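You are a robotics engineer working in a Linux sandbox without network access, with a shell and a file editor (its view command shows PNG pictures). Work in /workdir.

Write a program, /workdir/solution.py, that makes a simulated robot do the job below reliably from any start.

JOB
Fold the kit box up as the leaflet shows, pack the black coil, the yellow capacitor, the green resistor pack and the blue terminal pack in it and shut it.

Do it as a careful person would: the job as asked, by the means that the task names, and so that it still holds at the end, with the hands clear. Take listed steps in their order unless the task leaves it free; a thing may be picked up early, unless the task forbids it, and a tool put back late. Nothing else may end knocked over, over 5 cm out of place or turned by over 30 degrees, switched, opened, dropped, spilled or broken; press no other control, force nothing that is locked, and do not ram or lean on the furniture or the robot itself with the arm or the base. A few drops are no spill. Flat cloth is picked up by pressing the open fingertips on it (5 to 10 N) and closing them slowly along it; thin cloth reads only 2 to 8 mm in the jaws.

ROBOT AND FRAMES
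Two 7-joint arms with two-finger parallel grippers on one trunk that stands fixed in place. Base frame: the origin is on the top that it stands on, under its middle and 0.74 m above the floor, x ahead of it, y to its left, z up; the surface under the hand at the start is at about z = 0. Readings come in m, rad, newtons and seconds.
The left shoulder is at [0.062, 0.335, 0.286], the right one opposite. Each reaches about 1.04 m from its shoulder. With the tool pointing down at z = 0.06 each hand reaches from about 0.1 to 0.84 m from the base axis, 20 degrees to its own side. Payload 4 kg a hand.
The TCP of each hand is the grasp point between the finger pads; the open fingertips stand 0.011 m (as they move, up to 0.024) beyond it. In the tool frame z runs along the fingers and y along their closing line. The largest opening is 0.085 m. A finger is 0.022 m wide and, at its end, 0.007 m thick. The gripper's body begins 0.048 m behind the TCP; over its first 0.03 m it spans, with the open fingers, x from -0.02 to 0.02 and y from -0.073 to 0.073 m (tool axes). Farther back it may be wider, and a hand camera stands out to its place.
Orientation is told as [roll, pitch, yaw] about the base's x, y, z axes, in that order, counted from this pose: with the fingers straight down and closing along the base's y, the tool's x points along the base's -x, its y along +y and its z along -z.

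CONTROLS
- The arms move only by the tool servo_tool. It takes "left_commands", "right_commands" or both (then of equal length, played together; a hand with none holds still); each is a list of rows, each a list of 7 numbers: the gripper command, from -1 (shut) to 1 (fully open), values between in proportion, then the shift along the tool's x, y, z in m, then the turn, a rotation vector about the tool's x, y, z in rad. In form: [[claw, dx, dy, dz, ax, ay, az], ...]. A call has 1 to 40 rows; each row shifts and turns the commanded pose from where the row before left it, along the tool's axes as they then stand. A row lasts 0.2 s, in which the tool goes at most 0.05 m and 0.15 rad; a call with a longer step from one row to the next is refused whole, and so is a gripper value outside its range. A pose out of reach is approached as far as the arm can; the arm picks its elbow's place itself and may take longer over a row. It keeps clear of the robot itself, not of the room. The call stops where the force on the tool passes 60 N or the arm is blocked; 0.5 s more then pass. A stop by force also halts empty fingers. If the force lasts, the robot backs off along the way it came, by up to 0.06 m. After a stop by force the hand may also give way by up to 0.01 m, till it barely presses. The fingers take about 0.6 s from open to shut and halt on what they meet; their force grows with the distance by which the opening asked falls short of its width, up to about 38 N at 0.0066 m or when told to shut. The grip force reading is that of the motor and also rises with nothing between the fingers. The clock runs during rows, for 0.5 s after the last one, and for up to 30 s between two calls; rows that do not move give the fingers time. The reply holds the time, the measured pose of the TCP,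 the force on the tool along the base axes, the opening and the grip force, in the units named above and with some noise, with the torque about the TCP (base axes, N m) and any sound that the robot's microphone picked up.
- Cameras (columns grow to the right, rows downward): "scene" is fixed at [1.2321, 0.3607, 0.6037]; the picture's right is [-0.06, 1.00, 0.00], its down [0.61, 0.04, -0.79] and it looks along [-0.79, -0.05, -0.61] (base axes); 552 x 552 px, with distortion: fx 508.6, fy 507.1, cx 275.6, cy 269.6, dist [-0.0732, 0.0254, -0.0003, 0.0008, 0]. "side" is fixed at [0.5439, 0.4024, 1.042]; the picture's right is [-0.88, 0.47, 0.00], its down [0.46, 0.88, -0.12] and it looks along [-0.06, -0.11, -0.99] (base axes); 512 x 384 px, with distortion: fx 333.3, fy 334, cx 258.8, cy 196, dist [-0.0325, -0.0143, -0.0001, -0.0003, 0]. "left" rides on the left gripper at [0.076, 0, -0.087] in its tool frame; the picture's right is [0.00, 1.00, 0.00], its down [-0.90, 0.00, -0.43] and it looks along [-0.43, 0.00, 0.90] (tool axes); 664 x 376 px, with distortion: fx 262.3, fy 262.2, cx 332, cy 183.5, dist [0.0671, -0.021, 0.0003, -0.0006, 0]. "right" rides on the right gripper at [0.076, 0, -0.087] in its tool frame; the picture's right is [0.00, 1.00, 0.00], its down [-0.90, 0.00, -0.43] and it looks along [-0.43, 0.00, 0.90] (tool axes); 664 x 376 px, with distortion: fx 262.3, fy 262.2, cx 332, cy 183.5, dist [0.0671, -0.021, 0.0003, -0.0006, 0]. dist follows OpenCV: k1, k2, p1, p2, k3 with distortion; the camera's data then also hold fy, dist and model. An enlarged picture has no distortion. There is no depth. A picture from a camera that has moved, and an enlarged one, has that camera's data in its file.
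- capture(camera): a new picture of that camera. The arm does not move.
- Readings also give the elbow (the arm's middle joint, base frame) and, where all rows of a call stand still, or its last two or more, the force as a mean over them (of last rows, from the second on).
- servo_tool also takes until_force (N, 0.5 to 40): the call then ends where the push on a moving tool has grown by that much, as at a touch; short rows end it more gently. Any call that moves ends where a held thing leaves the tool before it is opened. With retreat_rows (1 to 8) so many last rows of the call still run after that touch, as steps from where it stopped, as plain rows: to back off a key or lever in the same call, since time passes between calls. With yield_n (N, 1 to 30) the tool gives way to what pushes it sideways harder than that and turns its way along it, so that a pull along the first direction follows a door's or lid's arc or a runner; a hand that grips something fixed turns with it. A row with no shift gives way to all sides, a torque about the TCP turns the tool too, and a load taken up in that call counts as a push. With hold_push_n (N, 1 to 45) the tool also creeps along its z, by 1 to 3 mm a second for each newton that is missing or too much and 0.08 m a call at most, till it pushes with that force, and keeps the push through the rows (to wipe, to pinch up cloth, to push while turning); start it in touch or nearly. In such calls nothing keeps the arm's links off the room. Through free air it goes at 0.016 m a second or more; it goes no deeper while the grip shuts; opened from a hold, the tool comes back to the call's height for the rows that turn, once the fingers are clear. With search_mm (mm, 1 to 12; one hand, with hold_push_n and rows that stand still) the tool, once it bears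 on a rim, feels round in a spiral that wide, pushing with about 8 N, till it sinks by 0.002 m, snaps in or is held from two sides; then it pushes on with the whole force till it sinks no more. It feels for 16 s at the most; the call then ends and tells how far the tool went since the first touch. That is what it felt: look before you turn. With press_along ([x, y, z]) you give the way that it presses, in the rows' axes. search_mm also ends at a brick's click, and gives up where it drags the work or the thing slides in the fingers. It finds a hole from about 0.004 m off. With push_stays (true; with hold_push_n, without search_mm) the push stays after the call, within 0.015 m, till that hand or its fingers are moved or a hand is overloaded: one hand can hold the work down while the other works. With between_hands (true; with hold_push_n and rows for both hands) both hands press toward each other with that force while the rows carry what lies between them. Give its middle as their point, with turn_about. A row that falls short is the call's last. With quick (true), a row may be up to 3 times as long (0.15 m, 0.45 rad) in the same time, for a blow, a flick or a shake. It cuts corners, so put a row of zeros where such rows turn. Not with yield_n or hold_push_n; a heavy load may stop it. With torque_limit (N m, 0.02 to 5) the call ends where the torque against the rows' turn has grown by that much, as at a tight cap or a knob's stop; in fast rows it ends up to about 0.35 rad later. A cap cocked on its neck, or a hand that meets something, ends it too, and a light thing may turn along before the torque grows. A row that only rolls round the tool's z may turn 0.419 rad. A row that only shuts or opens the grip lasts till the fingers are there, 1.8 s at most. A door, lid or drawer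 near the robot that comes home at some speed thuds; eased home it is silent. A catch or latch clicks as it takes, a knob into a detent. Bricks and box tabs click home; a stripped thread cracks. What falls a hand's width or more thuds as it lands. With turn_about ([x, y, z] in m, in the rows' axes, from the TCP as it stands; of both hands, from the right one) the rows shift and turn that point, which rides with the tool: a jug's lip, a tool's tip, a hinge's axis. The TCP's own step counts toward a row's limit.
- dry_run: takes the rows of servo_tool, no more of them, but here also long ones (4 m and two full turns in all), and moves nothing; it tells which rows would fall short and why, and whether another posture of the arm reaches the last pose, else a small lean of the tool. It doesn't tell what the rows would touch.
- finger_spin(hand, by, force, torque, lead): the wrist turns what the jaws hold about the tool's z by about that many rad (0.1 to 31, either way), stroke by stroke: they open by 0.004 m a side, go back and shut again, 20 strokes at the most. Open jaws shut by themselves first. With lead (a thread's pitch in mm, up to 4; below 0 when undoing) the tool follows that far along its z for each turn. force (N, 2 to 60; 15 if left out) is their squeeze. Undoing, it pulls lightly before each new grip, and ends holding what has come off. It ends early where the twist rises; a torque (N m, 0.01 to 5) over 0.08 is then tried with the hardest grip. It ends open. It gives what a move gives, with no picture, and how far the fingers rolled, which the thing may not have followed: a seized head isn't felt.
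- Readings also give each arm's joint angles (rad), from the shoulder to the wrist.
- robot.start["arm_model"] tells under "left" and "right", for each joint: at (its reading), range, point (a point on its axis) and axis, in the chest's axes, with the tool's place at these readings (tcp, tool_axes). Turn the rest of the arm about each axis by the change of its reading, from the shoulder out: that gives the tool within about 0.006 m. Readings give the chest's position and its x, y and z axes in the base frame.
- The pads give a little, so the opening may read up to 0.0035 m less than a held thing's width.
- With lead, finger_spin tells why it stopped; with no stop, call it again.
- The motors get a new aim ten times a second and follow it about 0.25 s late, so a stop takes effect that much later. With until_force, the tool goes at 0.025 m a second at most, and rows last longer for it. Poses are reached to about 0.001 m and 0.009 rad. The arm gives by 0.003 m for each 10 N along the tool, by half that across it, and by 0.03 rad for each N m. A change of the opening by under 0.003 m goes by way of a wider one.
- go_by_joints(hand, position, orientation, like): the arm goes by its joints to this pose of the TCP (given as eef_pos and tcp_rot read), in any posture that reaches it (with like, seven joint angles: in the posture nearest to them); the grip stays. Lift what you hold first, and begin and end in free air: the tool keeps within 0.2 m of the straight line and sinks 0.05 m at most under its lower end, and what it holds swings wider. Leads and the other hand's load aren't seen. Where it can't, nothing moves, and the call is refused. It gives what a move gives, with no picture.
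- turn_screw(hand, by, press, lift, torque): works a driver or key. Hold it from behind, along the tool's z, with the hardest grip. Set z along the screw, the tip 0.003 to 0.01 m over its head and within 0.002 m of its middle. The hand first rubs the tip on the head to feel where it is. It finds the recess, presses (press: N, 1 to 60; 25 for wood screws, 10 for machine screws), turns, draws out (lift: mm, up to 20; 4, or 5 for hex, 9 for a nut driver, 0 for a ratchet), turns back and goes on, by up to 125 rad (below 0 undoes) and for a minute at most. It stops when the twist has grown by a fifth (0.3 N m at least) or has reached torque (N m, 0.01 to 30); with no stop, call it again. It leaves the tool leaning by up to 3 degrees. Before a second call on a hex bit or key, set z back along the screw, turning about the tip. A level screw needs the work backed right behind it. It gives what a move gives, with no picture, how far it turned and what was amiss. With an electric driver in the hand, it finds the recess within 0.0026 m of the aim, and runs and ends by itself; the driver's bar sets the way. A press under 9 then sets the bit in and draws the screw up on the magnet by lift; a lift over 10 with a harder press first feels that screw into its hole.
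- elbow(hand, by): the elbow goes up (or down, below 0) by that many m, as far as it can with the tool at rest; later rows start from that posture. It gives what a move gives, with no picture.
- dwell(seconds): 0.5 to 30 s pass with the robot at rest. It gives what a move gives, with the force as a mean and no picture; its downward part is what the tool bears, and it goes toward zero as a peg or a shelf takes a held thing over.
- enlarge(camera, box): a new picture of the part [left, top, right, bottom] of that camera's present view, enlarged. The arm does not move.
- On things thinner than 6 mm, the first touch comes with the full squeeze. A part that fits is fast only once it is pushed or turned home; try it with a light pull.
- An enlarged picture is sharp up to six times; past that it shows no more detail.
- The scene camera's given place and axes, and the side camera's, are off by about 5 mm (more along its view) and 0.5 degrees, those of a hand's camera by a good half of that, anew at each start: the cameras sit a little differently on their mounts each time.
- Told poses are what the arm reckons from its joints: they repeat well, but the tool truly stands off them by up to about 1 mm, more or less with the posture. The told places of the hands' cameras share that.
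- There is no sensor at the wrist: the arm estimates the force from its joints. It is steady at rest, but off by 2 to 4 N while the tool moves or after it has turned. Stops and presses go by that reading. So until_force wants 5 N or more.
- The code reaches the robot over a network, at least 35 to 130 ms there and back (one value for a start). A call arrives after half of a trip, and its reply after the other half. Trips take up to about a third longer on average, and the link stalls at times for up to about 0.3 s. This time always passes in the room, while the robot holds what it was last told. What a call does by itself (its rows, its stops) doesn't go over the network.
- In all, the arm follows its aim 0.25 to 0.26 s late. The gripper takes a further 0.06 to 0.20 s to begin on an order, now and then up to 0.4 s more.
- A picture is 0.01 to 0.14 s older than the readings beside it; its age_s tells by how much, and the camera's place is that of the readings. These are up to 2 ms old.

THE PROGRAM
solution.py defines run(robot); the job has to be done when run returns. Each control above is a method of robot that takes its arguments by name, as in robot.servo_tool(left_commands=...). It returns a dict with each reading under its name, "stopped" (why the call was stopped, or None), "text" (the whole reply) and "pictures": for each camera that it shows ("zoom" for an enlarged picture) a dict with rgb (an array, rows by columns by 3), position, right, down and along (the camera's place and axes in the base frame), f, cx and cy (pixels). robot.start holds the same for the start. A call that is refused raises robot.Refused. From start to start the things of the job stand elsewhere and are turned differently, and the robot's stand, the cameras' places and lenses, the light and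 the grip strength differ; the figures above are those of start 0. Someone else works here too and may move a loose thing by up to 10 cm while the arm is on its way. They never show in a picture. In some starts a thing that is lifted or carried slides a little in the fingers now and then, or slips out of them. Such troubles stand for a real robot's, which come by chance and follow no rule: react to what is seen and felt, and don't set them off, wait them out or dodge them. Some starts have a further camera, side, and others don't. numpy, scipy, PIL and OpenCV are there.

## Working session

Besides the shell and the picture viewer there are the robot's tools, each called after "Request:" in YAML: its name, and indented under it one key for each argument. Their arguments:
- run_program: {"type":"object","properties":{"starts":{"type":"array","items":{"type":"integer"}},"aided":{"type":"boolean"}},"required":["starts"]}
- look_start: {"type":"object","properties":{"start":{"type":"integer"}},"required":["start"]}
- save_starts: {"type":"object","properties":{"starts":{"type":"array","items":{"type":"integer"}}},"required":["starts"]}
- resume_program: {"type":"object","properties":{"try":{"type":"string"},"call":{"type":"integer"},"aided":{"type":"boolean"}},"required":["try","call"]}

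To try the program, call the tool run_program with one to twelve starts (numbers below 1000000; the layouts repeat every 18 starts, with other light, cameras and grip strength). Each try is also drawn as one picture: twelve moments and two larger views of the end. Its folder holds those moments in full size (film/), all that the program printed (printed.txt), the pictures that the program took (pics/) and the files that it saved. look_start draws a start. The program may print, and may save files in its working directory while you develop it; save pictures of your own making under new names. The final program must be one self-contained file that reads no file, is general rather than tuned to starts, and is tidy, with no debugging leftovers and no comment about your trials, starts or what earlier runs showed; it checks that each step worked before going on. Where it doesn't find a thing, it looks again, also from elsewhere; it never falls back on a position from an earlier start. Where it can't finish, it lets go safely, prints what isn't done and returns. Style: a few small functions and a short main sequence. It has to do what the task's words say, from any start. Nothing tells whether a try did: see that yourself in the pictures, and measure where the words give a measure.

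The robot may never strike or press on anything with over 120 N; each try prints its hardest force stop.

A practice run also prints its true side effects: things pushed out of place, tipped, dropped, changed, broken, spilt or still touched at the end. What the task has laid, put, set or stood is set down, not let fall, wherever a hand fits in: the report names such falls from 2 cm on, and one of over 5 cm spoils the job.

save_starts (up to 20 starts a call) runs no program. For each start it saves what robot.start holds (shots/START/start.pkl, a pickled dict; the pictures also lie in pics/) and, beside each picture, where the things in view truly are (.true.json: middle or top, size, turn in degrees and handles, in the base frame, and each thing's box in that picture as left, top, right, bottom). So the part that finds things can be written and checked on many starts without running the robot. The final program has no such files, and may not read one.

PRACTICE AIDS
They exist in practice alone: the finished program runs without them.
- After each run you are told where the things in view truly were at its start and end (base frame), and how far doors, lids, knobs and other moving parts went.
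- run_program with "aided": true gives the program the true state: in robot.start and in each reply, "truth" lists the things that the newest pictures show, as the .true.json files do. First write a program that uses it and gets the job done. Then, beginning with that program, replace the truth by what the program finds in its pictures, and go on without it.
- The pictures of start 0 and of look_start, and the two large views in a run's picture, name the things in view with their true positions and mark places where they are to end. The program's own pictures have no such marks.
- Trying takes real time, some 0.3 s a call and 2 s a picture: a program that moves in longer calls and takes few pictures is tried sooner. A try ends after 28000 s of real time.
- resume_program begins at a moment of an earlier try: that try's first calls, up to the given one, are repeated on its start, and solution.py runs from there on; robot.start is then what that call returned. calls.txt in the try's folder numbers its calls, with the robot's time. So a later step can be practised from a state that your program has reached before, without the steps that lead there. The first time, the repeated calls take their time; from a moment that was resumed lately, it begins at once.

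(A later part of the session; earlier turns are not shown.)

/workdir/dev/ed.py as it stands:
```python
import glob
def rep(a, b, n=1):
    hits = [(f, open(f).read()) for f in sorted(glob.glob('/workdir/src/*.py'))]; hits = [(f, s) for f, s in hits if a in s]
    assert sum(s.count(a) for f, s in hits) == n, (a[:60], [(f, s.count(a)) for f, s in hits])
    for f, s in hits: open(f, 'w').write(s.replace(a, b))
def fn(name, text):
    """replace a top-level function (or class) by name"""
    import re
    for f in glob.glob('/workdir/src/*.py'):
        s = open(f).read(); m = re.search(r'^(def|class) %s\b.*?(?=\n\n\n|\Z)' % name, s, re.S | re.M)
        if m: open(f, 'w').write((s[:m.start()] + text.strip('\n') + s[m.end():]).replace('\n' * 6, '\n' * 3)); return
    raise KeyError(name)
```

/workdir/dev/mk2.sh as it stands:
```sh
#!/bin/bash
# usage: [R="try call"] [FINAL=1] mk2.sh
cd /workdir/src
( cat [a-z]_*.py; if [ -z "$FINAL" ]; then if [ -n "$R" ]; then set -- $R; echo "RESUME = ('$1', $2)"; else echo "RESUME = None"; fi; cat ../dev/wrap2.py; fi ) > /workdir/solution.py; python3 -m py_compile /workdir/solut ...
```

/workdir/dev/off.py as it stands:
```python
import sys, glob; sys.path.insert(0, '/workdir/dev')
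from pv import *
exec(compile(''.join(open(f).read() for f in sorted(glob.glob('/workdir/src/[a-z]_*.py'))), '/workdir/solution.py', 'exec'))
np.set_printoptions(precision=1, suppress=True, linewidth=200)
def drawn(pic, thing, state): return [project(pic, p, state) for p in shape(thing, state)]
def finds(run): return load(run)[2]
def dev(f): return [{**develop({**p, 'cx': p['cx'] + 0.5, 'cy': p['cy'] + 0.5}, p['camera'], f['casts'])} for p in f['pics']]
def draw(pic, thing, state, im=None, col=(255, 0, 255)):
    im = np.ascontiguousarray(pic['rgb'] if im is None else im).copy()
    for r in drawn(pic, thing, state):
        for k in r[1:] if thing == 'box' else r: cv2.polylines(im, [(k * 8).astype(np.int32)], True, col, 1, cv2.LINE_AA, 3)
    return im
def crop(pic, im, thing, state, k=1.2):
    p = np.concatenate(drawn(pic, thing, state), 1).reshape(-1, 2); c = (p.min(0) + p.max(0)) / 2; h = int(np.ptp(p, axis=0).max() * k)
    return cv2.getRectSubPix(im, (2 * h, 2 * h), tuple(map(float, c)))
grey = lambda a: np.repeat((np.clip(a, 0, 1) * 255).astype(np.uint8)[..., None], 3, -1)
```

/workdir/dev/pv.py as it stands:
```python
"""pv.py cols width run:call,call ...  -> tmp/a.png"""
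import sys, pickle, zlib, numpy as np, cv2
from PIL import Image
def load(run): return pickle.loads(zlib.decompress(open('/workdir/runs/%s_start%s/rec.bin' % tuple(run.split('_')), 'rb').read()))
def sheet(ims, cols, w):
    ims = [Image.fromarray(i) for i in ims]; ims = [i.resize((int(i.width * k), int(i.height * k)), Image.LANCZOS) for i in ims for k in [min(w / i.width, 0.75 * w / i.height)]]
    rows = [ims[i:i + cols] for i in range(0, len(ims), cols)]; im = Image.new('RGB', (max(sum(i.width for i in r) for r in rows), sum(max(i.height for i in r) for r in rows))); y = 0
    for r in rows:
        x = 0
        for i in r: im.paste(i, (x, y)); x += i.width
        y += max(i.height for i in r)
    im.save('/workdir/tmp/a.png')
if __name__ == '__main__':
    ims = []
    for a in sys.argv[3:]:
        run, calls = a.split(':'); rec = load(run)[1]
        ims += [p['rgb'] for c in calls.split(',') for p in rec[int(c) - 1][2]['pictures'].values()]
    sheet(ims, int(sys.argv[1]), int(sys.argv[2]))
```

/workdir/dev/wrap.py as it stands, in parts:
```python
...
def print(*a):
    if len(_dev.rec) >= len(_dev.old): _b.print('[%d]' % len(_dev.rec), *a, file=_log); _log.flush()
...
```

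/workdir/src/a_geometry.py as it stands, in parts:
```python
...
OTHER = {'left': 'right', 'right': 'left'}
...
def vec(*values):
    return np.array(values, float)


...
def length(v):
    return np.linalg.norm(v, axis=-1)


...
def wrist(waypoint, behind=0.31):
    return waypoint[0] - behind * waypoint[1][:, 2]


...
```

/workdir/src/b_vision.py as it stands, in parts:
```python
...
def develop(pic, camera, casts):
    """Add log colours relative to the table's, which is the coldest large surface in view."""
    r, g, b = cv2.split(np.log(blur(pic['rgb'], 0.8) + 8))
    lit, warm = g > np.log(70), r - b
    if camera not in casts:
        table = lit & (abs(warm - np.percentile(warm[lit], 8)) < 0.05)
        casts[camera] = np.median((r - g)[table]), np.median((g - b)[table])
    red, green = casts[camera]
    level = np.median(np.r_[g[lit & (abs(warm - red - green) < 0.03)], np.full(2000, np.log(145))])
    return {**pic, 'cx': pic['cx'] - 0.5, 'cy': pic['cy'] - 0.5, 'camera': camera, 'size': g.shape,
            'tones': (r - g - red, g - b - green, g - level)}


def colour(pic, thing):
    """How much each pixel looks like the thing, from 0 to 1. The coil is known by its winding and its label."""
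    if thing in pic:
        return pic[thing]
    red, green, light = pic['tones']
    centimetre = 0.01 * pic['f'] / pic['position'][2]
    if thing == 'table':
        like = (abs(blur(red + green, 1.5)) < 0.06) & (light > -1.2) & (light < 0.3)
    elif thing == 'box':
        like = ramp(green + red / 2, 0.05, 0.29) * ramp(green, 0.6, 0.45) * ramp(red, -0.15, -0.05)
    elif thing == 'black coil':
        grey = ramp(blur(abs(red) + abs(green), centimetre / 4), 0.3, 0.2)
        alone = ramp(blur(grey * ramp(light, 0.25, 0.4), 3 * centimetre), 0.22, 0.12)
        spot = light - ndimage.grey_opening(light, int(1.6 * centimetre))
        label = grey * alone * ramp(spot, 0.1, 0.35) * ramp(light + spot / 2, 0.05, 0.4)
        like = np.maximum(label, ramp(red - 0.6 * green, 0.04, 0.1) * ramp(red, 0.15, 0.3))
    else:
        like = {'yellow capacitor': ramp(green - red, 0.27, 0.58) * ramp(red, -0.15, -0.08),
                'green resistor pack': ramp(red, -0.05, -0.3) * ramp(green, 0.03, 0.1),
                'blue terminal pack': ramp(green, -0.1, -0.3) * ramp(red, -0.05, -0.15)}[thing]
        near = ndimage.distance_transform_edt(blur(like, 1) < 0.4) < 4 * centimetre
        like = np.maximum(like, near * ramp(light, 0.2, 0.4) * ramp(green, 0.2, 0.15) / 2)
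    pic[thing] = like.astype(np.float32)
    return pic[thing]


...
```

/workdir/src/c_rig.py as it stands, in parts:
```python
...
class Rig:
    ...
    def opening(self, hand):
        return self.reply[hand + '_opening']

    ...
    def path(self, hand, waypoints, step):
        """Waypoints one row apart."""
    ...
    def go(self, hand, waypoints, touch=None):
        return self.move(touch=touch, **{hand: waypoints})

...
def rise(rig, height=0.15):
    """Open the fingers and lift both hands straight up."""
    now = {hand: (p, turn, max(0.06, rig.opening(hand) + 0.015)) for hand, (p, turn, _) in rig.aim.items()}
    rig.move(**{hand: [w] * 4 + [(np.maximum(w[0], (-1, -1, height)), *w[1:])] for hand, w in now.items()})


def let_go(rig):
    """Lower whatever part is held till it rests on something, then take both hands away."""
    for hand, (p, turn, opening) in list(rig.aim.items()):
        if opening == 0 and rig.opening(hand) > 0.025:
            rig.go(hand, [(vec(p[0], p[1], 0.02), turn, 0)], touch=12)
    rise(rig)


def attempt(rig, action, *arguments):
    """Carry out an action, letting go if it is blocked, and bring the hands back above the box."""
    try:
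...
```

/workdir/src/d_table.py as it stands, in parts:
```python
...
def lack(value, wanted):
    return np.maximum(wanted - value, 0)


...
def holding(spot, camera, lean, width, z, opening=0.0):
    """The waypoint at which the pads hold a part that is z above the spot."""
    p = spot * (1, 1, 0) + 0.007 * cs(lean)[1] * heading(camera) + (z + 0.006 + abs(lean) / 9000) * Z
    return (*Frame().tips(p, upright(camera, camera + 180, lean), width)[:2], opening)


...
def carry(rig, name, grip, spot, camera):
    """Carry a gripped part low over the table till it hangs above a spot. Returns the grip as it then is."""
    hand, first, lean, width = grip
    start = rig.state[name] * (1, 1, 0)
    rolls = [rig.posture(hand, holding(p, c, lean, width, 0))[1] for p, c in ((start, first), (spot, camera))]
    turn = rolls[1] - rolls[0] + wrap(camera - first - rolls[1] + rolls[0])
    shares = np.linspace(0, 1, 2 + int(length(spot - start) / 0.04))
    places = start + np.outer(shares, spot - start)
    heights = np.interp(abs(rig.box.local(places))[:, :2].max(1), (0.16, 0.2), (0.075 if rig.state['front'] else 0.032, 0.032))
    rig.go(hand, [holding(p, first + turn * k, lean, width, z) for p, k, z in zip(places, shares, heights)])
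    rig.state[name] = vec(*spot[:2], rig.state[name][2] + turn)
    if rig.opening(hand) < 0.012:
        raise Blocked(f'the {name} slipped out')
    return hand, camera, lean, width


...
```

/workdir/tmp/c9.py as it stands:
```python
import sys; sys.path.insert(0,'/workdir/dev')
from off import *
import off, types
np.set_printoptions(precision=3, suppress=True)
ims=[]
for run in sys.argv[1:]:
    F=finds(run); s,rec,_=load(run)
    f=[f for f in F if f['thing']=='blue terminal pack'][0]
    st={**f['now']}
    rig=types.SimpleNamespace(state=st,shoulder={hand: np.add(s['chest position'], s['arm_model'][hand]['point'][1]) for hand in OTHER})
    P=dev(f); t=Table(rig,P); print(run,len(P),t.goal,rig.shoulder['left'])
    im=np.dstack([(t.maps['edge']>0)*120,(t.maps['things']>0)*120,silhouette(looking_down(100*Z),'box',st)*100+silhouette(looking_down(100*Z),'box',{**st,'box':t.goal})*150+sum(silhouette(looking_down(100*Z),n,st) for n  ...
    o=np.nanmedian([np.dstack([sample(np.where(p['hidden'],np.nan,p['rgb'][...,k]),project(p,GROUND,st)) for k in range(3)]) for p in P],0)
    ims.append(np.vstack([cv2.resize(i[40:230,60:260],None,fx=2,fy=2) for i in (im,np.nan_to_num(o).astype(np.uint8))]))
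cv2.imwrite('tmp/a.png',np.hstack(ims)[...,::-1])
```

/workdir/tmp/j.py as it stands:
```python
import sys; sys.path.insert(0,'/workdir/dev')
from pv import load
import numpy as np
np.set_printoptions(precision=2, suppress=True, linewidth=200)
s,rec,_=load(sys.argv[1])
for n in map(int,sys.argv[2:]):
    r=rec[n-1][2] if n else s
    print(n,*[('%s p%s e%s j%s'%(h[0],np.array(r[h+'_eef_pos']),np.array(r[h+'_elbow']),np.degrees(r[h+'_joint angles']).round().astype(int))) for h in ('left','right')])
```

Request:
run_program:
  starts: [86,125,216,208]
  aided: true

```text
start 86: the program ran to its end; ended at 126 s after 61 calls; force stops 0; side effects: none; picture: runs/048_start86/film.png
truly, at the start (base frame, m): kit box middle [0.225, 0.102, 0.002], turned -4.0 degrees; black coil middle [0.195, -0.278, 0.011], turned 140.0 degrees; kit box inside top [0.225, 0.104, 0.003], turned -4.0 degrees; yellow capacitor middle [0.032, -0.225, 0.011], turned -174.0 degrees; green resistor pack middle [0.287, -0.277, 0.009], turned -53.0 degrees; blue terminal pack middle [0.049, -0.144, 0.011], turned -24.0 degrees; kit box right front ear middle [0.329, -0.023, 0.002], turned to -0.0 degrees (shut 90.0, open 0.0); kit box right side middle [0.337, 0.094, 0.002], turned to 0.0 degrees (shut 90.0, open 0.0); kit box wall top middle [0.215, -0.044, 0.002], turned to -0.0 degrees (shut 90.0, open 0.0); kit box front wall middle [0.217, -0.015, 0.002], turned to -0.0 degrees (shut 90.0, open 0.0); kit box inner wall middle [0.213, -0.072, 0.002], turned to 0.0 degrees (shut 90.0, open 0.0); kit box right back ear middle [0.344, 0.211, 0.002], turned to 0.0 degrees (shut 90.0, open 0.0); kit box left front ear middle [0.105, -0.008, 0.002], turned to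 -0.0 degrees (shut 90.0, open 0.0); kit box back wall middle [0.233, 0.219, 0.002], turned to -0.0 degrees (shut 90.0, open 0.0); kit box left side middle [0.113, 0.109, 0.002], turned to 0.0 degrees (shut 90.0, open 0.0)
truly, at the end (base frame, m): kit box middle [0.225, 0.102, 0.002], turned -4.0 degrees; black coil middle [0.332, -0.405, 0.011], turned 120.0 degrees; kit box inside top [0.225, 0.104, 0.003], turned -4.0 degrees; yellow capacitor middle [0.032, -0.225, 0.011], turned -174.0 degrees; green resistor pack middle [0.284, -0.511, 0.009], turned -68.0 degrees; blue terminal pack middle [0.076, -0.184, 0.011], turned -25.0 degrees; kit box inner wall middle [0.213, -0.072, 0.002], turned to 0.0 degrees (shut 90.0, open 0.0); kit box left front ear middle [0.105, -0.008, 0.002], turned to -0.0 degrees (shut 90.0, open 0.0); kit box wall top middle [0.215, -0.044, 0.002], turned to -0.0 degrees (shut 90.0, open 0.0); kit box front wall middle [0.217, -0.015, 0.002], turned to -0.0 degrees (shut 90.0, open 0.0); kit box left side middle [0.113, 0.109, 0.002], turned to 0.0 degrees (shut 90.0, open 0.0); kit box right front ear middle [0.329, -0.023, 0.002], turned to -0.0 degrees (shut 90.0, open 0.0); leaflet middle [-0.236, 0.008, 0.133], turned 85.0 degrees; kit box right lid wing middle [0.342, 0.327, 0.002], turned to 0.0 degrees (shut 90.0, open 0.0); kit box right back ear middle [0.344, 0.211, 0.002], turned to 0.0 degrees (shut 90.0, open 0.0); kit box lid middle [0.24, 0.331, 0.002], turned to 0.0 degrees (shut 90.0, open 0.0)
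truly, parts that move: kit box right front ear turns from 90 (shut) to 0 (open) degrees: -0 at the start, -0 to -0 on the way, -0 at the end; kit box right side turns from 90 (shut) to 0 (open) degrees: 0 at the start, 0 to 0 on the way, 0 at the end; kit box wall top turns from 90 (shut) to 0 (open) degrees: -0 at the start, -0 to -0 on the way, -0 at the end; kit box front wall turns from 90 (shut) to 0 (open) degrees: -0 at the start, -0 to -0 on the way, -0 at the end; kit box inner wall turns from 90 (shut) to 0 (open) degrees: 0 at the start, 0 to 0 on the way, 0 at the end; kit box right back ear turns from 90 (shut) to 0 (open) degrees: 0 at the start, 0 to 0 on the way, 0 at the end; kit box left front ear turns from 90 (shut) to 0 (open) degrees: -0 at the start, -0 to -0 on the way, -0 at the end; kit box back wall turns from 90 (shut) to 0 (open) degrees: -0 at the start, -0 to -0 on the way, -0 at the end
put_aside was broken off: the right hand cannot reach
Stopped: the right hand cannot reach. Not done: raise the left side, raise the right side, turn the left ears in, turn the right ears in, lock the front wall, crease the lid, pack the parts, shut the box.

start 125: the program ran to its end; ended at 494 s after 265 calls; force stops 0; side effects: none; picture: runs/048_start125/film.png
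truly, at the start (base frame, m): kit box middle [0.5, 0.187, 0.002], turned 58.0 degrees; black coil middle [0.738, 0.192, 0.011], turned -125.0 degrees; kit box inside top [0.499, 0.188, 0.003], turned 58.0 degrees; yellow capacitor middle [0.818, 0.229, 0.011], turned -68.0 degrees; green resistor pack middle [0.761, 0.088, 0.009], turned -79.0 degrees; blue terminal pack middle [0.835, 0.062, 0.011], turned 114.0 degrees; leaflet middle [0.34, -0.135, 0.133], turned -164.0 degrees; kit box right back ear middle [0.459, 0.343, 0.002], turned to 0.0 degrees (shut 90.0, open 0.0); kit box right lid wing middle [0.355, 0.395, 0.002], turned to 0.0 degrees (shut 90.0, open 0.0); kit box right side middle [0.559, 0.282, 0.002], turned to 0.0 degrees (shut 90.0, open 0.0); kit box left front ear middle [0.542, 0.03, 0.002], turned to -0.0 degrees (shut 90.0, open 0.0); kit box back wall middle [0.4, 0.248, 0.002], turned to -0.0 degrees (shut 90.0, open 0.0); kit box lid middle [0.305, 0.306, 0.002], turned to 0.0 degrees (shut 90.0, open 0.0); kit box left side middle [0.442, 0.091, 0.002], turned to 0.0 degrees (shut 90.0, open 0.0); kit box lid flap middle [0.213, 0.363, 0.002], turned to 0.0 degrees (shut 90.0, open 0.0); kit box right front ear middle [0.659, 0.221, 0.002], turned to -0.0 degrees (shut 90.0, open 0.0)
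truly, at the end (base frame, m): kit box middle [0.459, 0.168, 0.002], turned 87.0 degrees; black coil middle [0.42, 0.211, 0.014], turned -168.0 degrees; kit box inside top [0.457, 0.168, 0.003], turned 87.0 degrees; yellow capacitor middle [0.494, 0.127, 0.014], turned -138.0 degrees; green resistor pack middle [0.42, 0.138, 0.012], turned 41.0 degrees; blue terminal pack middle [0.495, 0.202, 0.014], turned -138.0 degrees; kit box right lid wing middle [0.46, 0.251, 0.032], turned to 87.8 degrees (shut 90.0, open 0.0); kit box left lid wing middle [0.451, 0.086, 0.032], turned to 87.8 degrees (shut 90.0, open 0.0); kit box right side middle [0.464, 0.255, 0.027], turned to 89.3 degrees (shut 90.0, open 0.0); kit box left side middle [0.454, 0.081, 0.027], turned to 89.3 degrees (shut 90.0, open 0.0); kit box lid middle [0.452, 0.169, 0.052], turned to 91.9 degrees (shut 90.0, open 0.0); kit box right back ear middle [0.374, 0.231, 0.027], turned to 89.6 degrees (shut 90.0, open 0.0); kit box left back ear middle [0.367, 0.115, 0.027], turned to 89.6 degrees (shut 90.0, open 0.0); kit box right front ear middle [0.55, 0.221, 0.027], turned to 89.6 degrees (shut 90.0, open 0.0); kit box wall top middle [0.547, 0.163, 0.053], turned to 81.6 degrees (shut 90.0, open 0.0); kit box left front ear middle [0.544, 0.106, 0.027], turned to 89.6 degrees (shut 90.0, open 0.0)
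truly, parts that move: kit box right back ear turns from 90 (shut) to 0 (open) degrees: 0 at the start, -11.9 to 90 on the way, 89.6 at the end; kit box right lid wing turns from 90 (shut) to 0 (open) degrees: 0 at the start, -0.1 to 115.9 on the way, 87.8 at the end; kit box right side turns from 90 (shut) to 0 (open) degrees: 0 at the start, 0 to 90.3 on the way, 89.3 at the end; kit box left front ear turns from 90 (shut) to 0 (open) degrees: -0 at the start, -11.1 to 110.1 on the way, 89.6 at the end; kit box back wall turns from 90 (shut) to 0 (open) degrees: -0 at the start, -7.5 to 88.5 on the way, 88.5 at the end; kit box lid turns from 90 (shut) to 0 (open) degrees: 0 at the start, -0.1 to 91.9 on the way, 91.9 at the end; kit box left side turns from 90 (shut) to 0 (open) degrees: 0 at the start, 0 to 90.7 on the way, 89.3 at the end; kit box lid flap turns from 90 (shut) to 0 (open) degrees: 0 at the start, -1.4 to 121.7 on the way, 88 at the end

start 216: the program ran to its end; ended at 441 s after 238 calls; force stops 0; side effects: none; picture: runs/048_start216/film.png
truly, at the start (base frame, m): kit box middle [0.441, 0.256, 0.002], turned 79.0 degrees; black coil middle [0.754, 0.173, 0.011], turned 13.0 degrees; kit box inside top [0.439, 0.256, 0.003], turned 79.0 degrees; yellow capacitor middle [0.563, 0.056, 0.011], turned 18.0 degrees; green resistor pack middle [0.832, 0.217, 0.009], turned -118.0 degrees; blue terminal pack middle [0.732, 0.311, 0.011], turned -125.0 degrees; leaflet middle [0.285, -0.081, 0.133], turned 171.0 degrees; kit box right side middle [0.461, 0.366, 0.002], turned to -0.0 degrees (shut 90.0, open 0.0); kit box right front ear middle [0.577, 0.344, 0.002], turned to -0.0 degrees (shut 90.0, open 0.0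); kit box right back ear middle [0.346, 0.387, 0.002], turned to 0.0 degrees (shut 90.0, open 0.0); kit box left side middle [0.42, 0.146, 0.002], turned to 0.0 degrees (shut 90.0, open 0.0); kit box left back ear middle [0.305, 0.167, 0.002], turned to 0.0 degrees (shut 90.0, open 0.0); kit box front wall middle [0.556, 0.234, 0.002], turned to -0.0 degrees (shut 90.0, open 0.0); kit box back wall middle [0.325, 0.277, 0.002], turned to -0.0 degrees (shut 90.0, open 0.0); kit box left front ear middle [0.536, 0.124, 0.002], turned to -0.0 degrees (shut 90.0, open 0.0); kit box wall top middle [0.584, 0.229, 0.002], turned to -0.0 degrees (shut 90.0, open 0.0)
truly, at the end (base frame, m): kit box middle [0.477, 0.209, 0.002], turned 87.0 degrees; black coil middle [0.439, 0.249, 0.014], turned -18.0 degrees; kit box inside top [0.475, 0.209, 0.003], turned 87.0 degrees; yellow capacitor middle [0.514, 0.168, 0.014], turned -48.0 degrees; green resistor pack middle [0.444, 0.181, 0.012], turned -47.0 degrees; blue terminal pack middle [0.512, 0.243, 0.014], turned -137.0 degrees; kit box left lid wing middle [0.47, 0.127, 0.033], turned to 87.8 degrees (shut 90.0, open 0.0); kit box right lid wing middle [0.477, 0.292, 0.033], turned to 87.8 degrees (shut 90.0, open 0.0); kit box right side middle [0.481, 0.296, 0.027], turned to 89.2 degrees (shut 90.0, open 0.0); kit box left side middle [0.473, 0.122, 0.027], turned to 89.2 degrees (shut 90.0, open 0.0); kit box lid middle [0.47, 0.209, 0.053], turned to 92.0 degrees (shut 90.0, open 0.0); kit box left back ear middle [0.387, 0.155, 0.027], turned to 90.2 degrees (shut 90.0, open 0.0); kit box right back ear middle [0.392, 0.271, 0.027], turned to 90.2 degrees (shut 90.0, open 0.0); kit box right front ear middle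 [0.568, 0.263, 0.027], turned to 89.6 degrees (shut 90.0, open 0.0); kit box left front ear middle [0.563, 0.148, 0.027], turned to 89.6 degrees (shut 90.0, open 0.0); kit box wall top middle [0.566, 0.205, 0.053], turned to 80.8 degrees (shut 90.0, open 0.0)
truly, parts that move: kit box right side turns from 90 (shut) to 0 (open) degrees: -0 at the start, -0 to 90.9 on the way, 89.2 at the end; kit box right front ear turns from 90 (shut) to 0 (open) degrees: -0 at the start, -10.8 to 114.6 on the way, 89.6 at the end; kit box right back ear turns from 90 (shut) to 0 (open) degrees: 0 at the start, -10.8 to 90.2 on the way, 90.2 at the end; kit box left side turns from 90 (shut) to 0 (open) degrees: 0 at the start, -0.1 to 90.5 on the way, 89.2 at the end; kit box left back ear turns from 90 (shut) to 0 (open) degrees: 0 at the start, -10 to 90.2 on the way, 90.2 at the end; kit box front wall turns from 90 (shut) to 0 (open) degrees: -0 at the start, -0 to 91.2 on the way, 89.5 at the end; kit box back wall turns from 90 (shut) to 0 (open) degrees: -0 at the start, -6.2 to 89.6 on the way, 87.9 at the end; kit box left front ear turns from 90 (shut) to 0 (open) degrees: -0 at the start, -10.1 to 107.5 on the way, 89.6 at the end

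start 208: the program ran to its end; ended at 488 s after 274 calls; force stops 0; side effects: none; picture: runs/048_start208/film.png
truly, at the start (base frame, m): kit box middle [0.361, 0.112, 0.002], turned -72.0 degrees; black coil middle [0.572, 0.338, 0.011], turned 161.0 degrees; kit box inside top [0.362, 0.112, 0.003], turned -72.0 degrees; yellow capacitor middle [0.795, 0.232, 0.011], turned -164.0 degrees; green resistor pack middle [0.812, 0.023, 0.009], turned 164.0 degrees; blue terminal pack middle [0.712, 0.323, 0.011], turned 0.0 degrees; leaflet middle [0.419, -0.223, 0.133], turned 173.0 degrees; kit box left back ear middle [0.437, 0.254, 0.002], turned to 0.0 degrees (shut 90.0, open 0.0); kit box right side middle [0.395, 0.005, 0.002], turned to 0.0 degrees (shut 90.0, open 0.0); kit box left lid wing middle [0.55, 0.281, 0.002], turned to 0.0 degrees (shut 90.0, open 0.0); kit box right front ear middle [0.284, -0.031, 0.002], turned to -0.0 degrees (shut 90.0, open 0.0); kit box right back ear middle [0.506, 0.042, 0.002], turned to 0.0 degrees (shut 90.0, open 0.0); kit box left side middle [0.326, 0.218, 0.002], turned to 0.0 degrees (shut 90.0, open 0.0); kit box front wall middle [0.249, 0.075, 0.002], turned to -0.0 degrees (shut 90.0, open 0.0); kit box wall top middle [0.222, 0.066, 0.002], turned to -0.0 degrees (shut 90.0, open 0.0); kit box inner wall middle [0.195, 0.058, 0.002], turned to 0.0 degrees (shut 90.0, open 0.0)
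truly, at the end (base frame, m): kit box middle [0.443, 0.161, 0.002], turned 86.0 degrees; black coil middle [0.406, 0.202, 0.014], turned 116.0 degrees; kit box inside top [0.441, 0.161, 0.003], turned 86.0 degrees; yellow capacitor middle [0.481, 0.116, 0.014], turned 131.0 degrees; green resistor pack middle [0.406, 0.128, 0.012], turned -140.0 degrees; blue terminal pack middle [0.48, 0.192, 0.014], turned 41.0 degrees; kit box right lid wing middle [0.446, 0.244, 0.033], turned to 87.8 degrees (shut 90.0, open 0.0); kit box left lid wing middle [0.435, 0.078, 0.033], turned to 87.8 degrees (shut 90.0, open 0.0); kit box right side middle [0.449, 0.247, 0.027], turned to 89.2 degrees (shut 90.0, open 0.0); kit box left side middle [0.437, 0.074, 0.027], turned to 89.2 degrees (shut 90.0, open 0.0); kit box lid middle [0.437, 0.161, 0.053], turned to 91.6 degrees (shut 90.0, open 0.0); kit box right back ear middle [0.359, 0.225, 0.027], turned to 89.8 degrees (shut 90.0, open 0.0); kit box left back ear middle [0.351, 0.109, 0.027], turned to 89.8 degrees (shut 90.0, open 0.0); kit box right front ear middle [0.535, 0.212, 0.027], turned to 89.6 degrees (shut 90.0, open 0.0); kit box left front ear middle [0.528, 0.097, 0.027], turned to 89.6 degrees (shut 90.0, open 0.0); kit box wall top middle [0.531, 0.155, 0.053], turned to 81.8 degrees (shut 90.0, open 0.0)
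truly, parts that move: kit box left back ear turns from 90 (shut) to 0 (open) degrees: 0 at the start, -10.7 to 90 on the way, 89.8 at the end; kit box right side turns from 90 (shut) to 0 (open) degrees: 0 at the start, 0 to 90.4 on the way, 89.2 at the end; kit box left lid wing turns from 90 (shut) to 0 (open) degrees: 0 at the start, 0 to 105.4 on the way, 87.8 at the end; kit box right front ear turns from 90 (shut) to 0 (open) degrees: -0 at the start, -12.1 to 113.5 on the way, 89.6 at the end; kit box right back ear turns from 90 (shut) to 0 (open) degrees: 0 at the start, -12 to 90.1 on the way, 89.8 at the end; kit box left side turns from 90 (shut) to 0 (open) degrees: 0 at the start, 0 to 90.5 on the way, 89.2 at the end; kit box front wall turns from 90 (shut) to 0 (open) degrees: -0 at the start, -0 to 91.2 on the way, 89.5 at the end; kit box wall top turns from 90 (shut) to 0 (open) degrees: -0 at the start, -0 to 97 on the way, 81.8 at the end
```

```bash
cd /workdir; cp -r src keep/src048; tail -14 runs/048_start86/log.txt | cut -c1-250; python3 tmp/j.py 048_86 53 56 57 58 59 60 61 2>&1 | cut -c1-200; grep -hE "STOP|reach|REFUSED|leafl" runs/048_start[12]*/log.txt | cut -c1-220; grep -E "slide:26" runs/048_start125/log.txt
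```

```text
[48] 100s rise:3 L85 F0,0,-1 R60 F0,1,0 | 
[49] 106s hover:9 L85 F-0,-0,-0 R85 F0,1,2 | 
[52]    see box [91 88 87] err 0.9 -0.5 0.2  
[53]    see black [82] err 0.7 6.1 -0.0 
[53]    see yello [38; 38] err -0.1 2.3 42.1 
[53]    see green [85] err 1.5 5.7 0.3 
[53]    see blue [0; 0] err 1.0 0.9 -0.3 LOST
[54] 112s take:5 L85 F1,-0,0 R85 F0,4,3 | leafl(-236,8,133 y85 t0)
[56]    see blue [83 61] err 1.0 1.9 -0.4 
[57] 116s take:15 L85 F2,-0,-1 R62 F-1,3,4 | 
[58] 118s carry:9 L85 F1,-0,-1 R62 F-0,4,2 right hand out of reach,:row 3 (row 3: joint 4 at its end (1 is at the shoulder); short by 0.027 m and 0.0 rad) | blue(75,-186,42 y-25 t0)
[59] 122s let_go:4 L85 F-0,0,-0 R62 F-0,-0,0 right hand out of reach,:row 1 (row 1: joint 4 at its end (1 is at the shoulder); short by 0.013 m and 0.0 rad) | blue(76,-185,18 y-25 t0)
[60] 123s let_go:4 L85 F0,0,0 R62 F0,-1,-0 STOP stopped in row 1 (right hand): the force on the tool changed by as much as was asked; the  | blue(76,-184,11 y-25 t0)
[61] 126s rise:3 L85 F0,-0,1 R77 F0,-1,-2 | 
Traceback (most recent call last):
  File "/workdir/tmp/j.py", line 8, in <module>
    print(n,*[('%s p%s e%s j%s'%(h[0],np.array(r[h+'_eef_pos']),np.array(r[h+'_elbow']),np.degrees(r[h+'_joint angles']).round().astype(int))) for h in ('left','right')])
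                                               ~^^^^^^^^^^^^^^
KeyError: 'left_eef_pos'
[83] 139s hook:8 L52 F-4,5,28 R0 F0,-1,2 | rs=21 leafl(342,-144,133 y-166 t0)
[49] 91s hover:9 L85 F-2,0,0 R85 F-4,1,-0 | leafl(421,-229,133 y173 t0)
[48] 91s slide:26 L0 F-1,3,0 R0 F-1,-3,-1 | box(443,160,2 y-8 t0)
[58] 105s slide:26 L0 F2,2,-2 R0 F-2,-4,2 | box(450,160,2 y-3 t0)
```

```bash
cd /workdir; python3 tmp/c9.py 048_125 048_216 048_208 047_207 2>&1 | grep "^0"
```

```text
048_125 5 [ 0.45  0.16 -4.  ] [0.063 0.334 0.286]
048_216 5 [ 0.47  0.2  -4.  ] [0.061 0.335 0.286]
048_208 5 [ 0.44  0.16 -4.  ] [0.056 0.333 0.286]
047_207 5 [ 0.46  0.2  -2.  ] [0.065 0.333 0.286]
```

View /workdir/tmp/a.png

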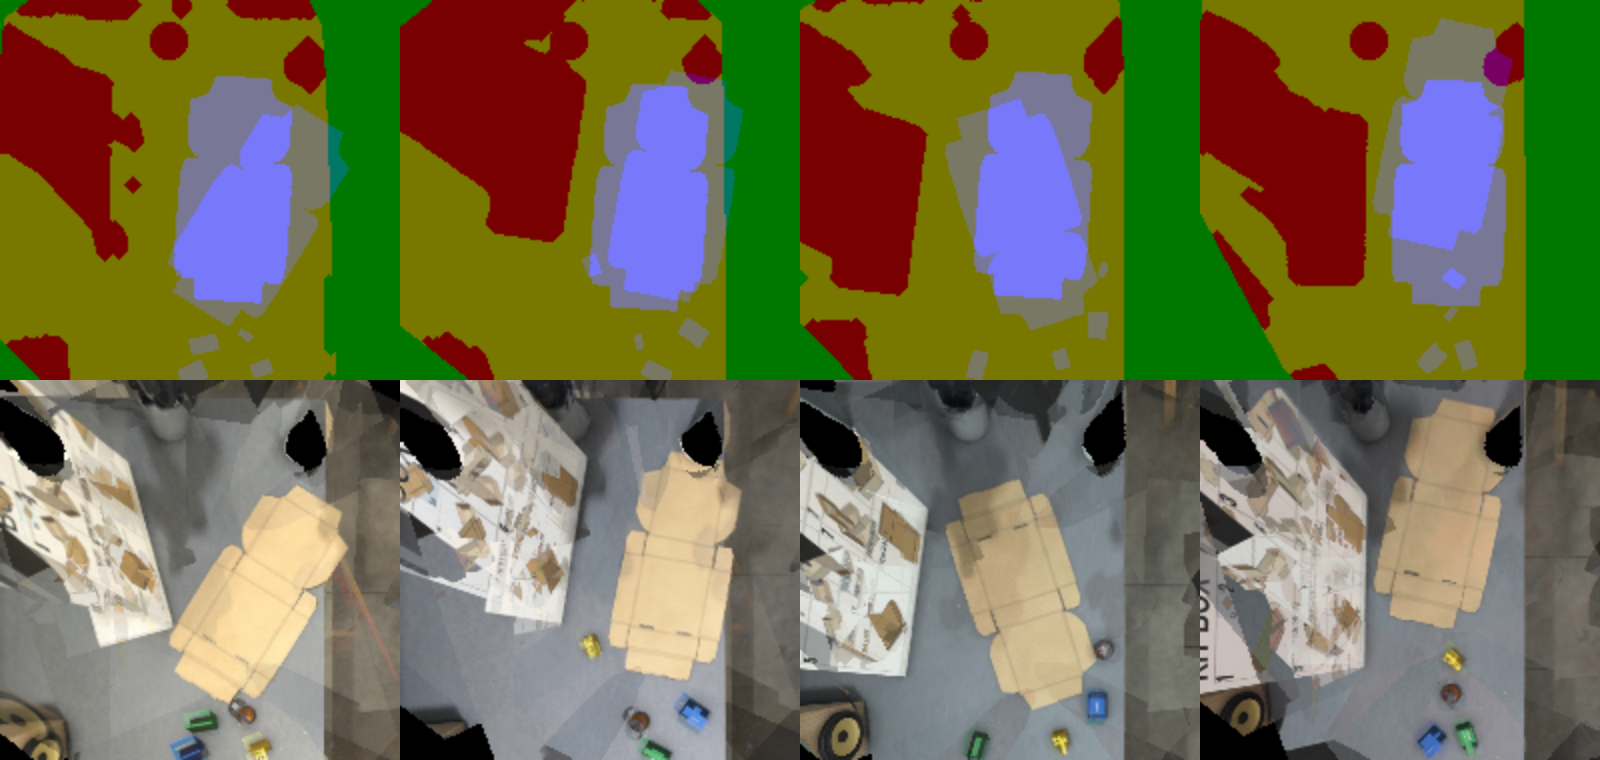

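```bash
cd /workdir; cat > tmp/c10.py <<'E'
import sys; sys.path.insert(0,'/workdir/dev')
from off import *
np.set_printoptions(precision=3, suppress=True)
F=finds(sys.argv[1]); f=[f for f in F if f['thing']=='blue terminal pack'][0]; print(f['casts']); P=dev(f)
ims=[np.vstack([cv2.resize(i,(400,230)) for i in (p['rgb'],np.dstack([colour(p,'table')*255,colour(p,'box')*255,p['hidden']*255]).astype(np.uint8))]) for p in P]
cv2.imwrite('tmp/a.png',np.hstack(ims)[...,::-1])
E
python3 tmp/c10.py 048_125; python3 - <<'E'
import sys,glob; sys.path.insert(0,'/workdir/dev')
from off import *
np.set_printoptions(precision=2, suppress=True)
for r in sorted(glob.glob('/workdir/runs/04[0478]*')):
    n=r.split('/')[-1].replace('start',''); print(n,np.array(list(finds(n)[0]['casts'].values())).ravel())
E
```

```text
{'scene': (np.float32(-0.00014305115), np.float32(0.031449795)), 'left': (np.float32(-0.011080027), np.float32(0.011819124)), 'right': (np.float32(-0.012562513), np.float32(0.02831459))}
040_36 [-0.01  0.01 -0.04 -0.   -0.03 -0.01]
040_37 [-0.02  0.   -0.01 -0.01 -0.01 -0.01]
040_46 [-0.05 -0.01  0.01  0.02 -0.05 -0.01]
040_47 [-0.    0.01  0.04  0.04 -0.02  0.01]
040_52 [-0.03 -0.03 -0.02 -0.02 -0.02 -0.02]
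040_53 [-0.05 -0.06 -0.04 -0.06 -0.02 -0.04]
044_49 [-0.02 -0.01 -0.01  0.03 -0.01 -0.02]
044_50 [-0.02 -0.02 -0.03  0.    0.02 -0.01]
044_71 [-0.05 -0.08 -0.08 -0.07 -0.03 -0.07]
047_200 [-0.   -0.01  0.    0.01 -0.02 -0.  ]
047_201 [-0.07 -0.07 -0.02 -0.06  0.01  0.  ]
047_203 [0.   0.01 0.07 0.06 0.04 0.05]
047_207 [-0.05 -0.04 -0.05 -0.05  0.01 -0.04]
047_68 [ 0.02  0.07  0.    0.05 -0.    0.01]
047_89 [-0.02  0.08 -0.05 -0.01  0.01  0.03]
048_125 [-0.    0.03 -0.01  0.01 -0.01  0.03]
048_208 [-0.04 -0.03 -0.08 -0.04 -0.06 -0.04]
048_216 [-0.02 -0.04 -0.02 -0.02 -0.05 -0.06]
048_86 [-0.03  0.    0.01  0.02  0.01  0.02]
```

View /workdir/tmp/a.png

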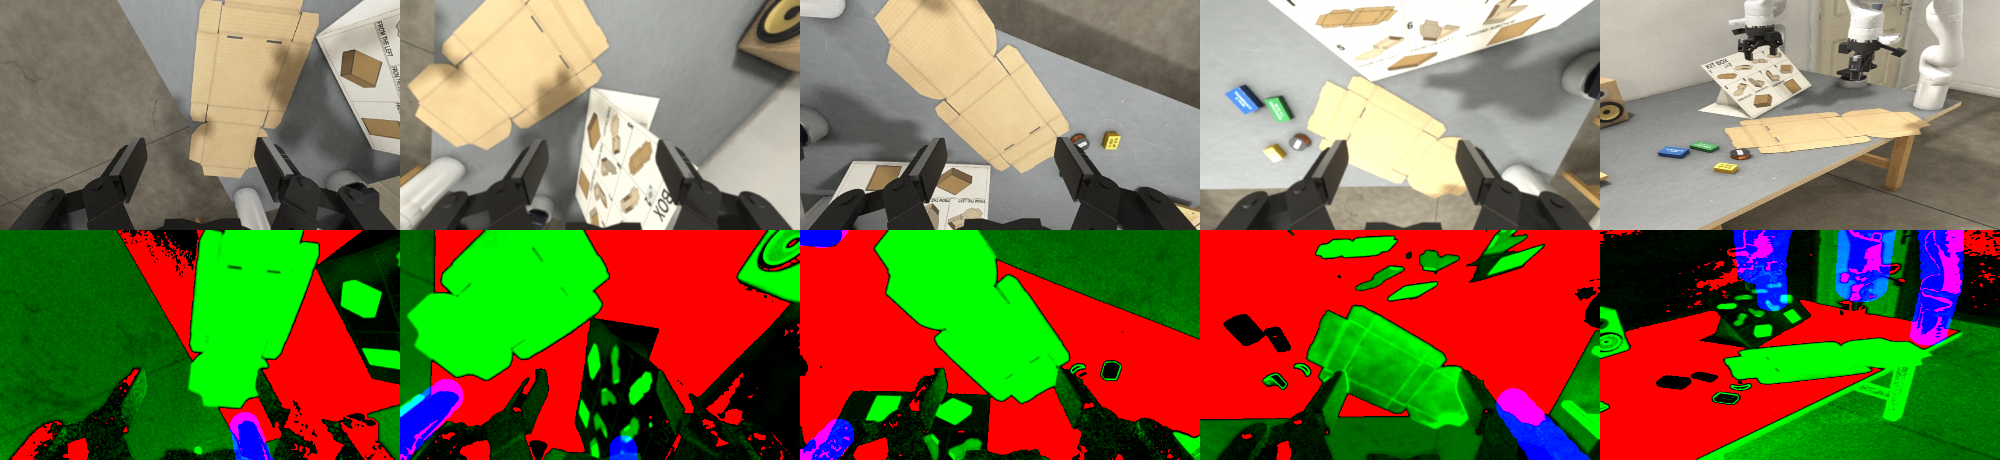

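```bash
cd /workdir/src; PYTHONPATH=../dev python3 - <<'E'
from ed import *
rep("lit, warm = g > np.log(70), r - b","lit, warm = (g > np.log(70)) & (g < np.log(240)), r - b")
rep("& (light > -1.2) & (light < 0.3)","& (light > -1.2) & (light < 0.3) & (pic['rgb'][..., 1] < 232)")
rep("""    places = start + np.outer(shares, spot - start)
""","""    places = start + np.outer(shares, spot - start)
    for place, share in zip(places[1:-1], shares[1:]):
        arm = (wrist(holding(place, first + turn * share, lean, width, 0)) - rig.shoulder[hand]) * (1, 1, 0)
        place += arm / length(arm) * lack(length(arm), 0.26)
""")
rep('''"""Carry a gripped part low over the table till it hangs above a spot. Returns the grip as it then is."""''','''"""Carry a gripped part low over the table, and round the shoulder, till it hangs above a spot.
    Returns the grip as it then is."""''')
fn('let_go','''def let_go(rig):
    """Lower whatever part is held till it rests on something, then take both hands away."""
    for hand in OTHER:
        for _ in range(3 * int(rig.aim[hand][2] == 0 and rig.opening(hand) > 0.025)):
            p, turn, _ = rig.aim[hand]
            with contextlib.suppress(Blocked):
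                rig.go(hand, [(vec(p[0], p[1], 0.02), turn, 0)], touch=12)
                break
    rise(rig)
''')
E
cd ..; python3 tmp/c9.py 048_125 048_216 048_208 047_207 048_86 2>&1 | grep "^0"; python3 dev/mock.py 14 122 140 104; dev/mk2.sh
```

```text
048_125 5 [ 0.46  0.21 -2.  ] [0.063 0.334 0.286]
048_216 5 [ 0.47  0.2  -4.  ] [0.061 0.335 0.286]
048_208 5 [ 0.44  0.16 -4.  ] [0.056 0.333 0.286]
047_207 5 [ 0.46  0.2  -2.  ] [0.065 0.333 0.286]
048_86 5 [  0.31   0.01 -36.  ] [0.063 0.334 0.286]
14  goal [ 0.26 -0.02  2.  ] black r 151>136/25 [ 0.33  -0.405] yello r -174>-168/45 [ 0.33 -0.51] green r 126>99/15 [ 0.24  -0.555] blue  r 66>61/-15 [ 0.33 -0.6 ] slid [  0.222  -0.073 -79.112] slid [ 0.26 -0.02  2.  ] black r -14>-41/0 [0.242 0.026] yello r 21>-41/0 [ 0.329 -0.045] green r -78>49/0 [ 0.257 -0.043] blue  r -30>49/0 [0.323 0.032] 
    525 s, 149 calls, 132 pics, cpu 33; take right j4 142, carry right j4 154, carry right j1 370, carry right j7 240, carry right pole overlap 58, set_down right j1 371, set_down right j7 242, rise right j1 366, rise right j7 240, hover right j1 361, hover right j7 234, hover right pole overlap 59, take right j1 326, take right pole overlap 35, take right j7 213, slide right j1 281, slide right pole overlap 8, slide hands overlap 81, hover hands overlap 84, pinned right j1 275, pinned right pole overlap -3, hook right j1 277, bend_side right j1 271, hook right j4 143, bend_side right pole overlap 3, pinned hands overlap 0, bend_ears right j1 282, bend_ears hands overlap 53, bend_ears left j4 143, bend_ears right j4 150, bend_ears right pole overlap 61, raise_front right j1 265, raise_front right pole overlap 18, hook right pole overlap 6, roll_inner_w right j1 289, roll_inner_w right pole overlap 32, roll_inner_w right j4 142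, roll_inner_w hands overlap 47, lock_tabs right j1 271, lock_tabs hands overlap 20, wall right j1 272, tip_tray right j1 298, tip_tray left j4 164, tip_tray right j6 116, crease_back left j4 168, crease_back right j1 298, crease_back right j6 116, crease_back left j2 142, crease_back left j3 177, crease_back left j7 201, crease_wings left j4 167, crease_wings right j1 298, crease_wings right j6 116, crease_wings left j7 212, crease_wings left j6 149, crease_wings left pole overlap 65, crease_wings hands overlap 53, crease_wings left j3 189, crease_wings left j5 180, set_tray_dow left j4 149
122  goal [ 0.26 -0.02  2.  ] black l -83>-88/15 [ 0.285 -0.405] yello l -176>169/45 [0.345 0.525] green r 124>119/15 [ 0.33  -0.495] blue  r 66>70/-15 [ 0.345 -0.36 ] blue  r 69>72/0 [ 0.255 -0.555] slid [  0.228  -0.056 -84.131] slid [ 0.26 -0.02  2.  ] black r -120>-43/15 [0.241 0.024] yello l -12>-43/0 [ 0.326 -0.05 ] green r -37>48/0 [ 0.253 -0.046] blue  r -17>48/0 [0.32  0.026] 
    541 s, 158 calls, 138 pics, cpu 33; carry left pole overlap 77, carry left j4 143, take right pole overlap 0, carry right pole overlap 0, slide hands overlap 12, hover hands overlap -12, bend_ears left j4 142, bend_ears right j4 149, bend_ears right j7 176, tip_tray left j4 161, tip_tray left j2 143, crease_back left j2 144, crease_back left j4 164, crease_wings left j4 164, crease_wings left j3 182, crease_wings left j7 183, set_tray_dow left j4 144, carry right j4 141, carry right j1 189, set_down right j1 191, rise right j1 188, hover right j1 223, tuck_wings left j4 148, tuck_wings right pole overlap 27, tuck_wings right j4 145, tuck_flap left j4 143, tuck_flap right j4 144, tuck_flap right j1 227, tuck_flap hands overlap 9, tuck_flap right pole overlap -12
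140  goal [ 0.26 -0.02  2.  ] black l -80>-87/25 [ 0.3   -0.405] yello l -177>169/45 [0.345 0.525] green r 137>114/15 [ 0.3  -0.51] blue  r 66>70/-15 [ 0.345 -0.36 ] blue  r 69>65/0 [ 0.225 -0.57 ] slid [  0.228  -0.056 -84.112] slid [ 0.26 -0.02  2.  ] black r 76>-43/15 [0.241 0.025] yello l -13>-43/0 [ 0.326 -0.049] green r -41>47/0 [ 0.256 -0.044] blue  r -40>47/0 [0.324 0.028] 
    548 s, 158 calls, 138 pics, cpu 30; take hands overlap -11, carry left pole overlap 76, carry left j4 143, take right pole overlap 0, carry right pole overlap 61, hover right pole overlap 68, slide right pole overlap 19, slide hands overlap 49, hover hands overlap 43, slide right j4 142, bend_side right pole overlap 0, pinned hands overlap -2, bend_ears hands overlap 51, bend_ears left j4 142, pinned right pole overlap 57, bend_ears right j4 147, bend_ears right pole overlap 69, raise_front right pole overlap 17, hook right pole overlap -6, roll_inner_w right pole overlap 29, roll_inner_w hands overlap 24, lock_tabs hands overlap 14, tip_tray left j4 160, tip_tray left j2 143, crease_back left j2 144, crease_back left j4 164, crease_wings left j4 164, crease_wings left j3 184, crease_wings hands overlap 53, crease_wings left j7 183, set_tray_dow left j4 144, take right j1 187, take right j7 189, carry right j7 181, set_down right pole overlap 50, rise right pole overlap 50, carry right j1 182, tuck_wings right pole overlap 44, tuck_wings left j4 147, tuck_wings right j4 142, tuck_flap left j4 143, tuck_flap right pole overlap 15
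104  goal [ 0.26 -0.02  2.  ] black r 162>132/25 [ 0.33 -0.42] yello l -177>169/35 [0.345 0.525] green r 128>111/15 [ 0.285 -0.51 ] blue  r 73>75/-15 [ 0.33 -0.6 ] slid [  0.222  -0.073 -79.215] slid [ 0.26 -0.02  2.  ] black r -10>-42/0 [0.239 0.024] yello l -15>-42/0 [ 0.325 -0.05 ] green r -49>48/0 [ 0.255 -0.046] blue  r -2>49/0 [0.322 0.028] 
    523 s, 150 calls, 132 pics, cpu 28; rise left j6 115, carry left pole overlap 18, carry left j4 142, take right pole overlap -2, carry right pole overlap -2, slide hands overlap 21, hover hands overlap -5, bend_ears left j4 142, bend_ears right j4 149, bend_ears right j7 176, tip_tray left j4 161, tip_tray left j2 133, crease_back left j2 142, crease_back left j4 164, crease_wings left j4 165, crease_wings left j3 182, crease_wings left j7 184, set_tray_dow left j4 145, carry right j1 189, set_down right j1 190, rise right j1 188, hover right j1 222, tuck_wings left j4 148, tuck_wings right pole overlap 23, tuck_wings right j4 145, tuck_flap left j4 144, tuck_flap right j4 142, tuck_flap right j1 226, tuck_flap hands overlap 3
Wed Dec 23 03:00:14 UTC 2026
```

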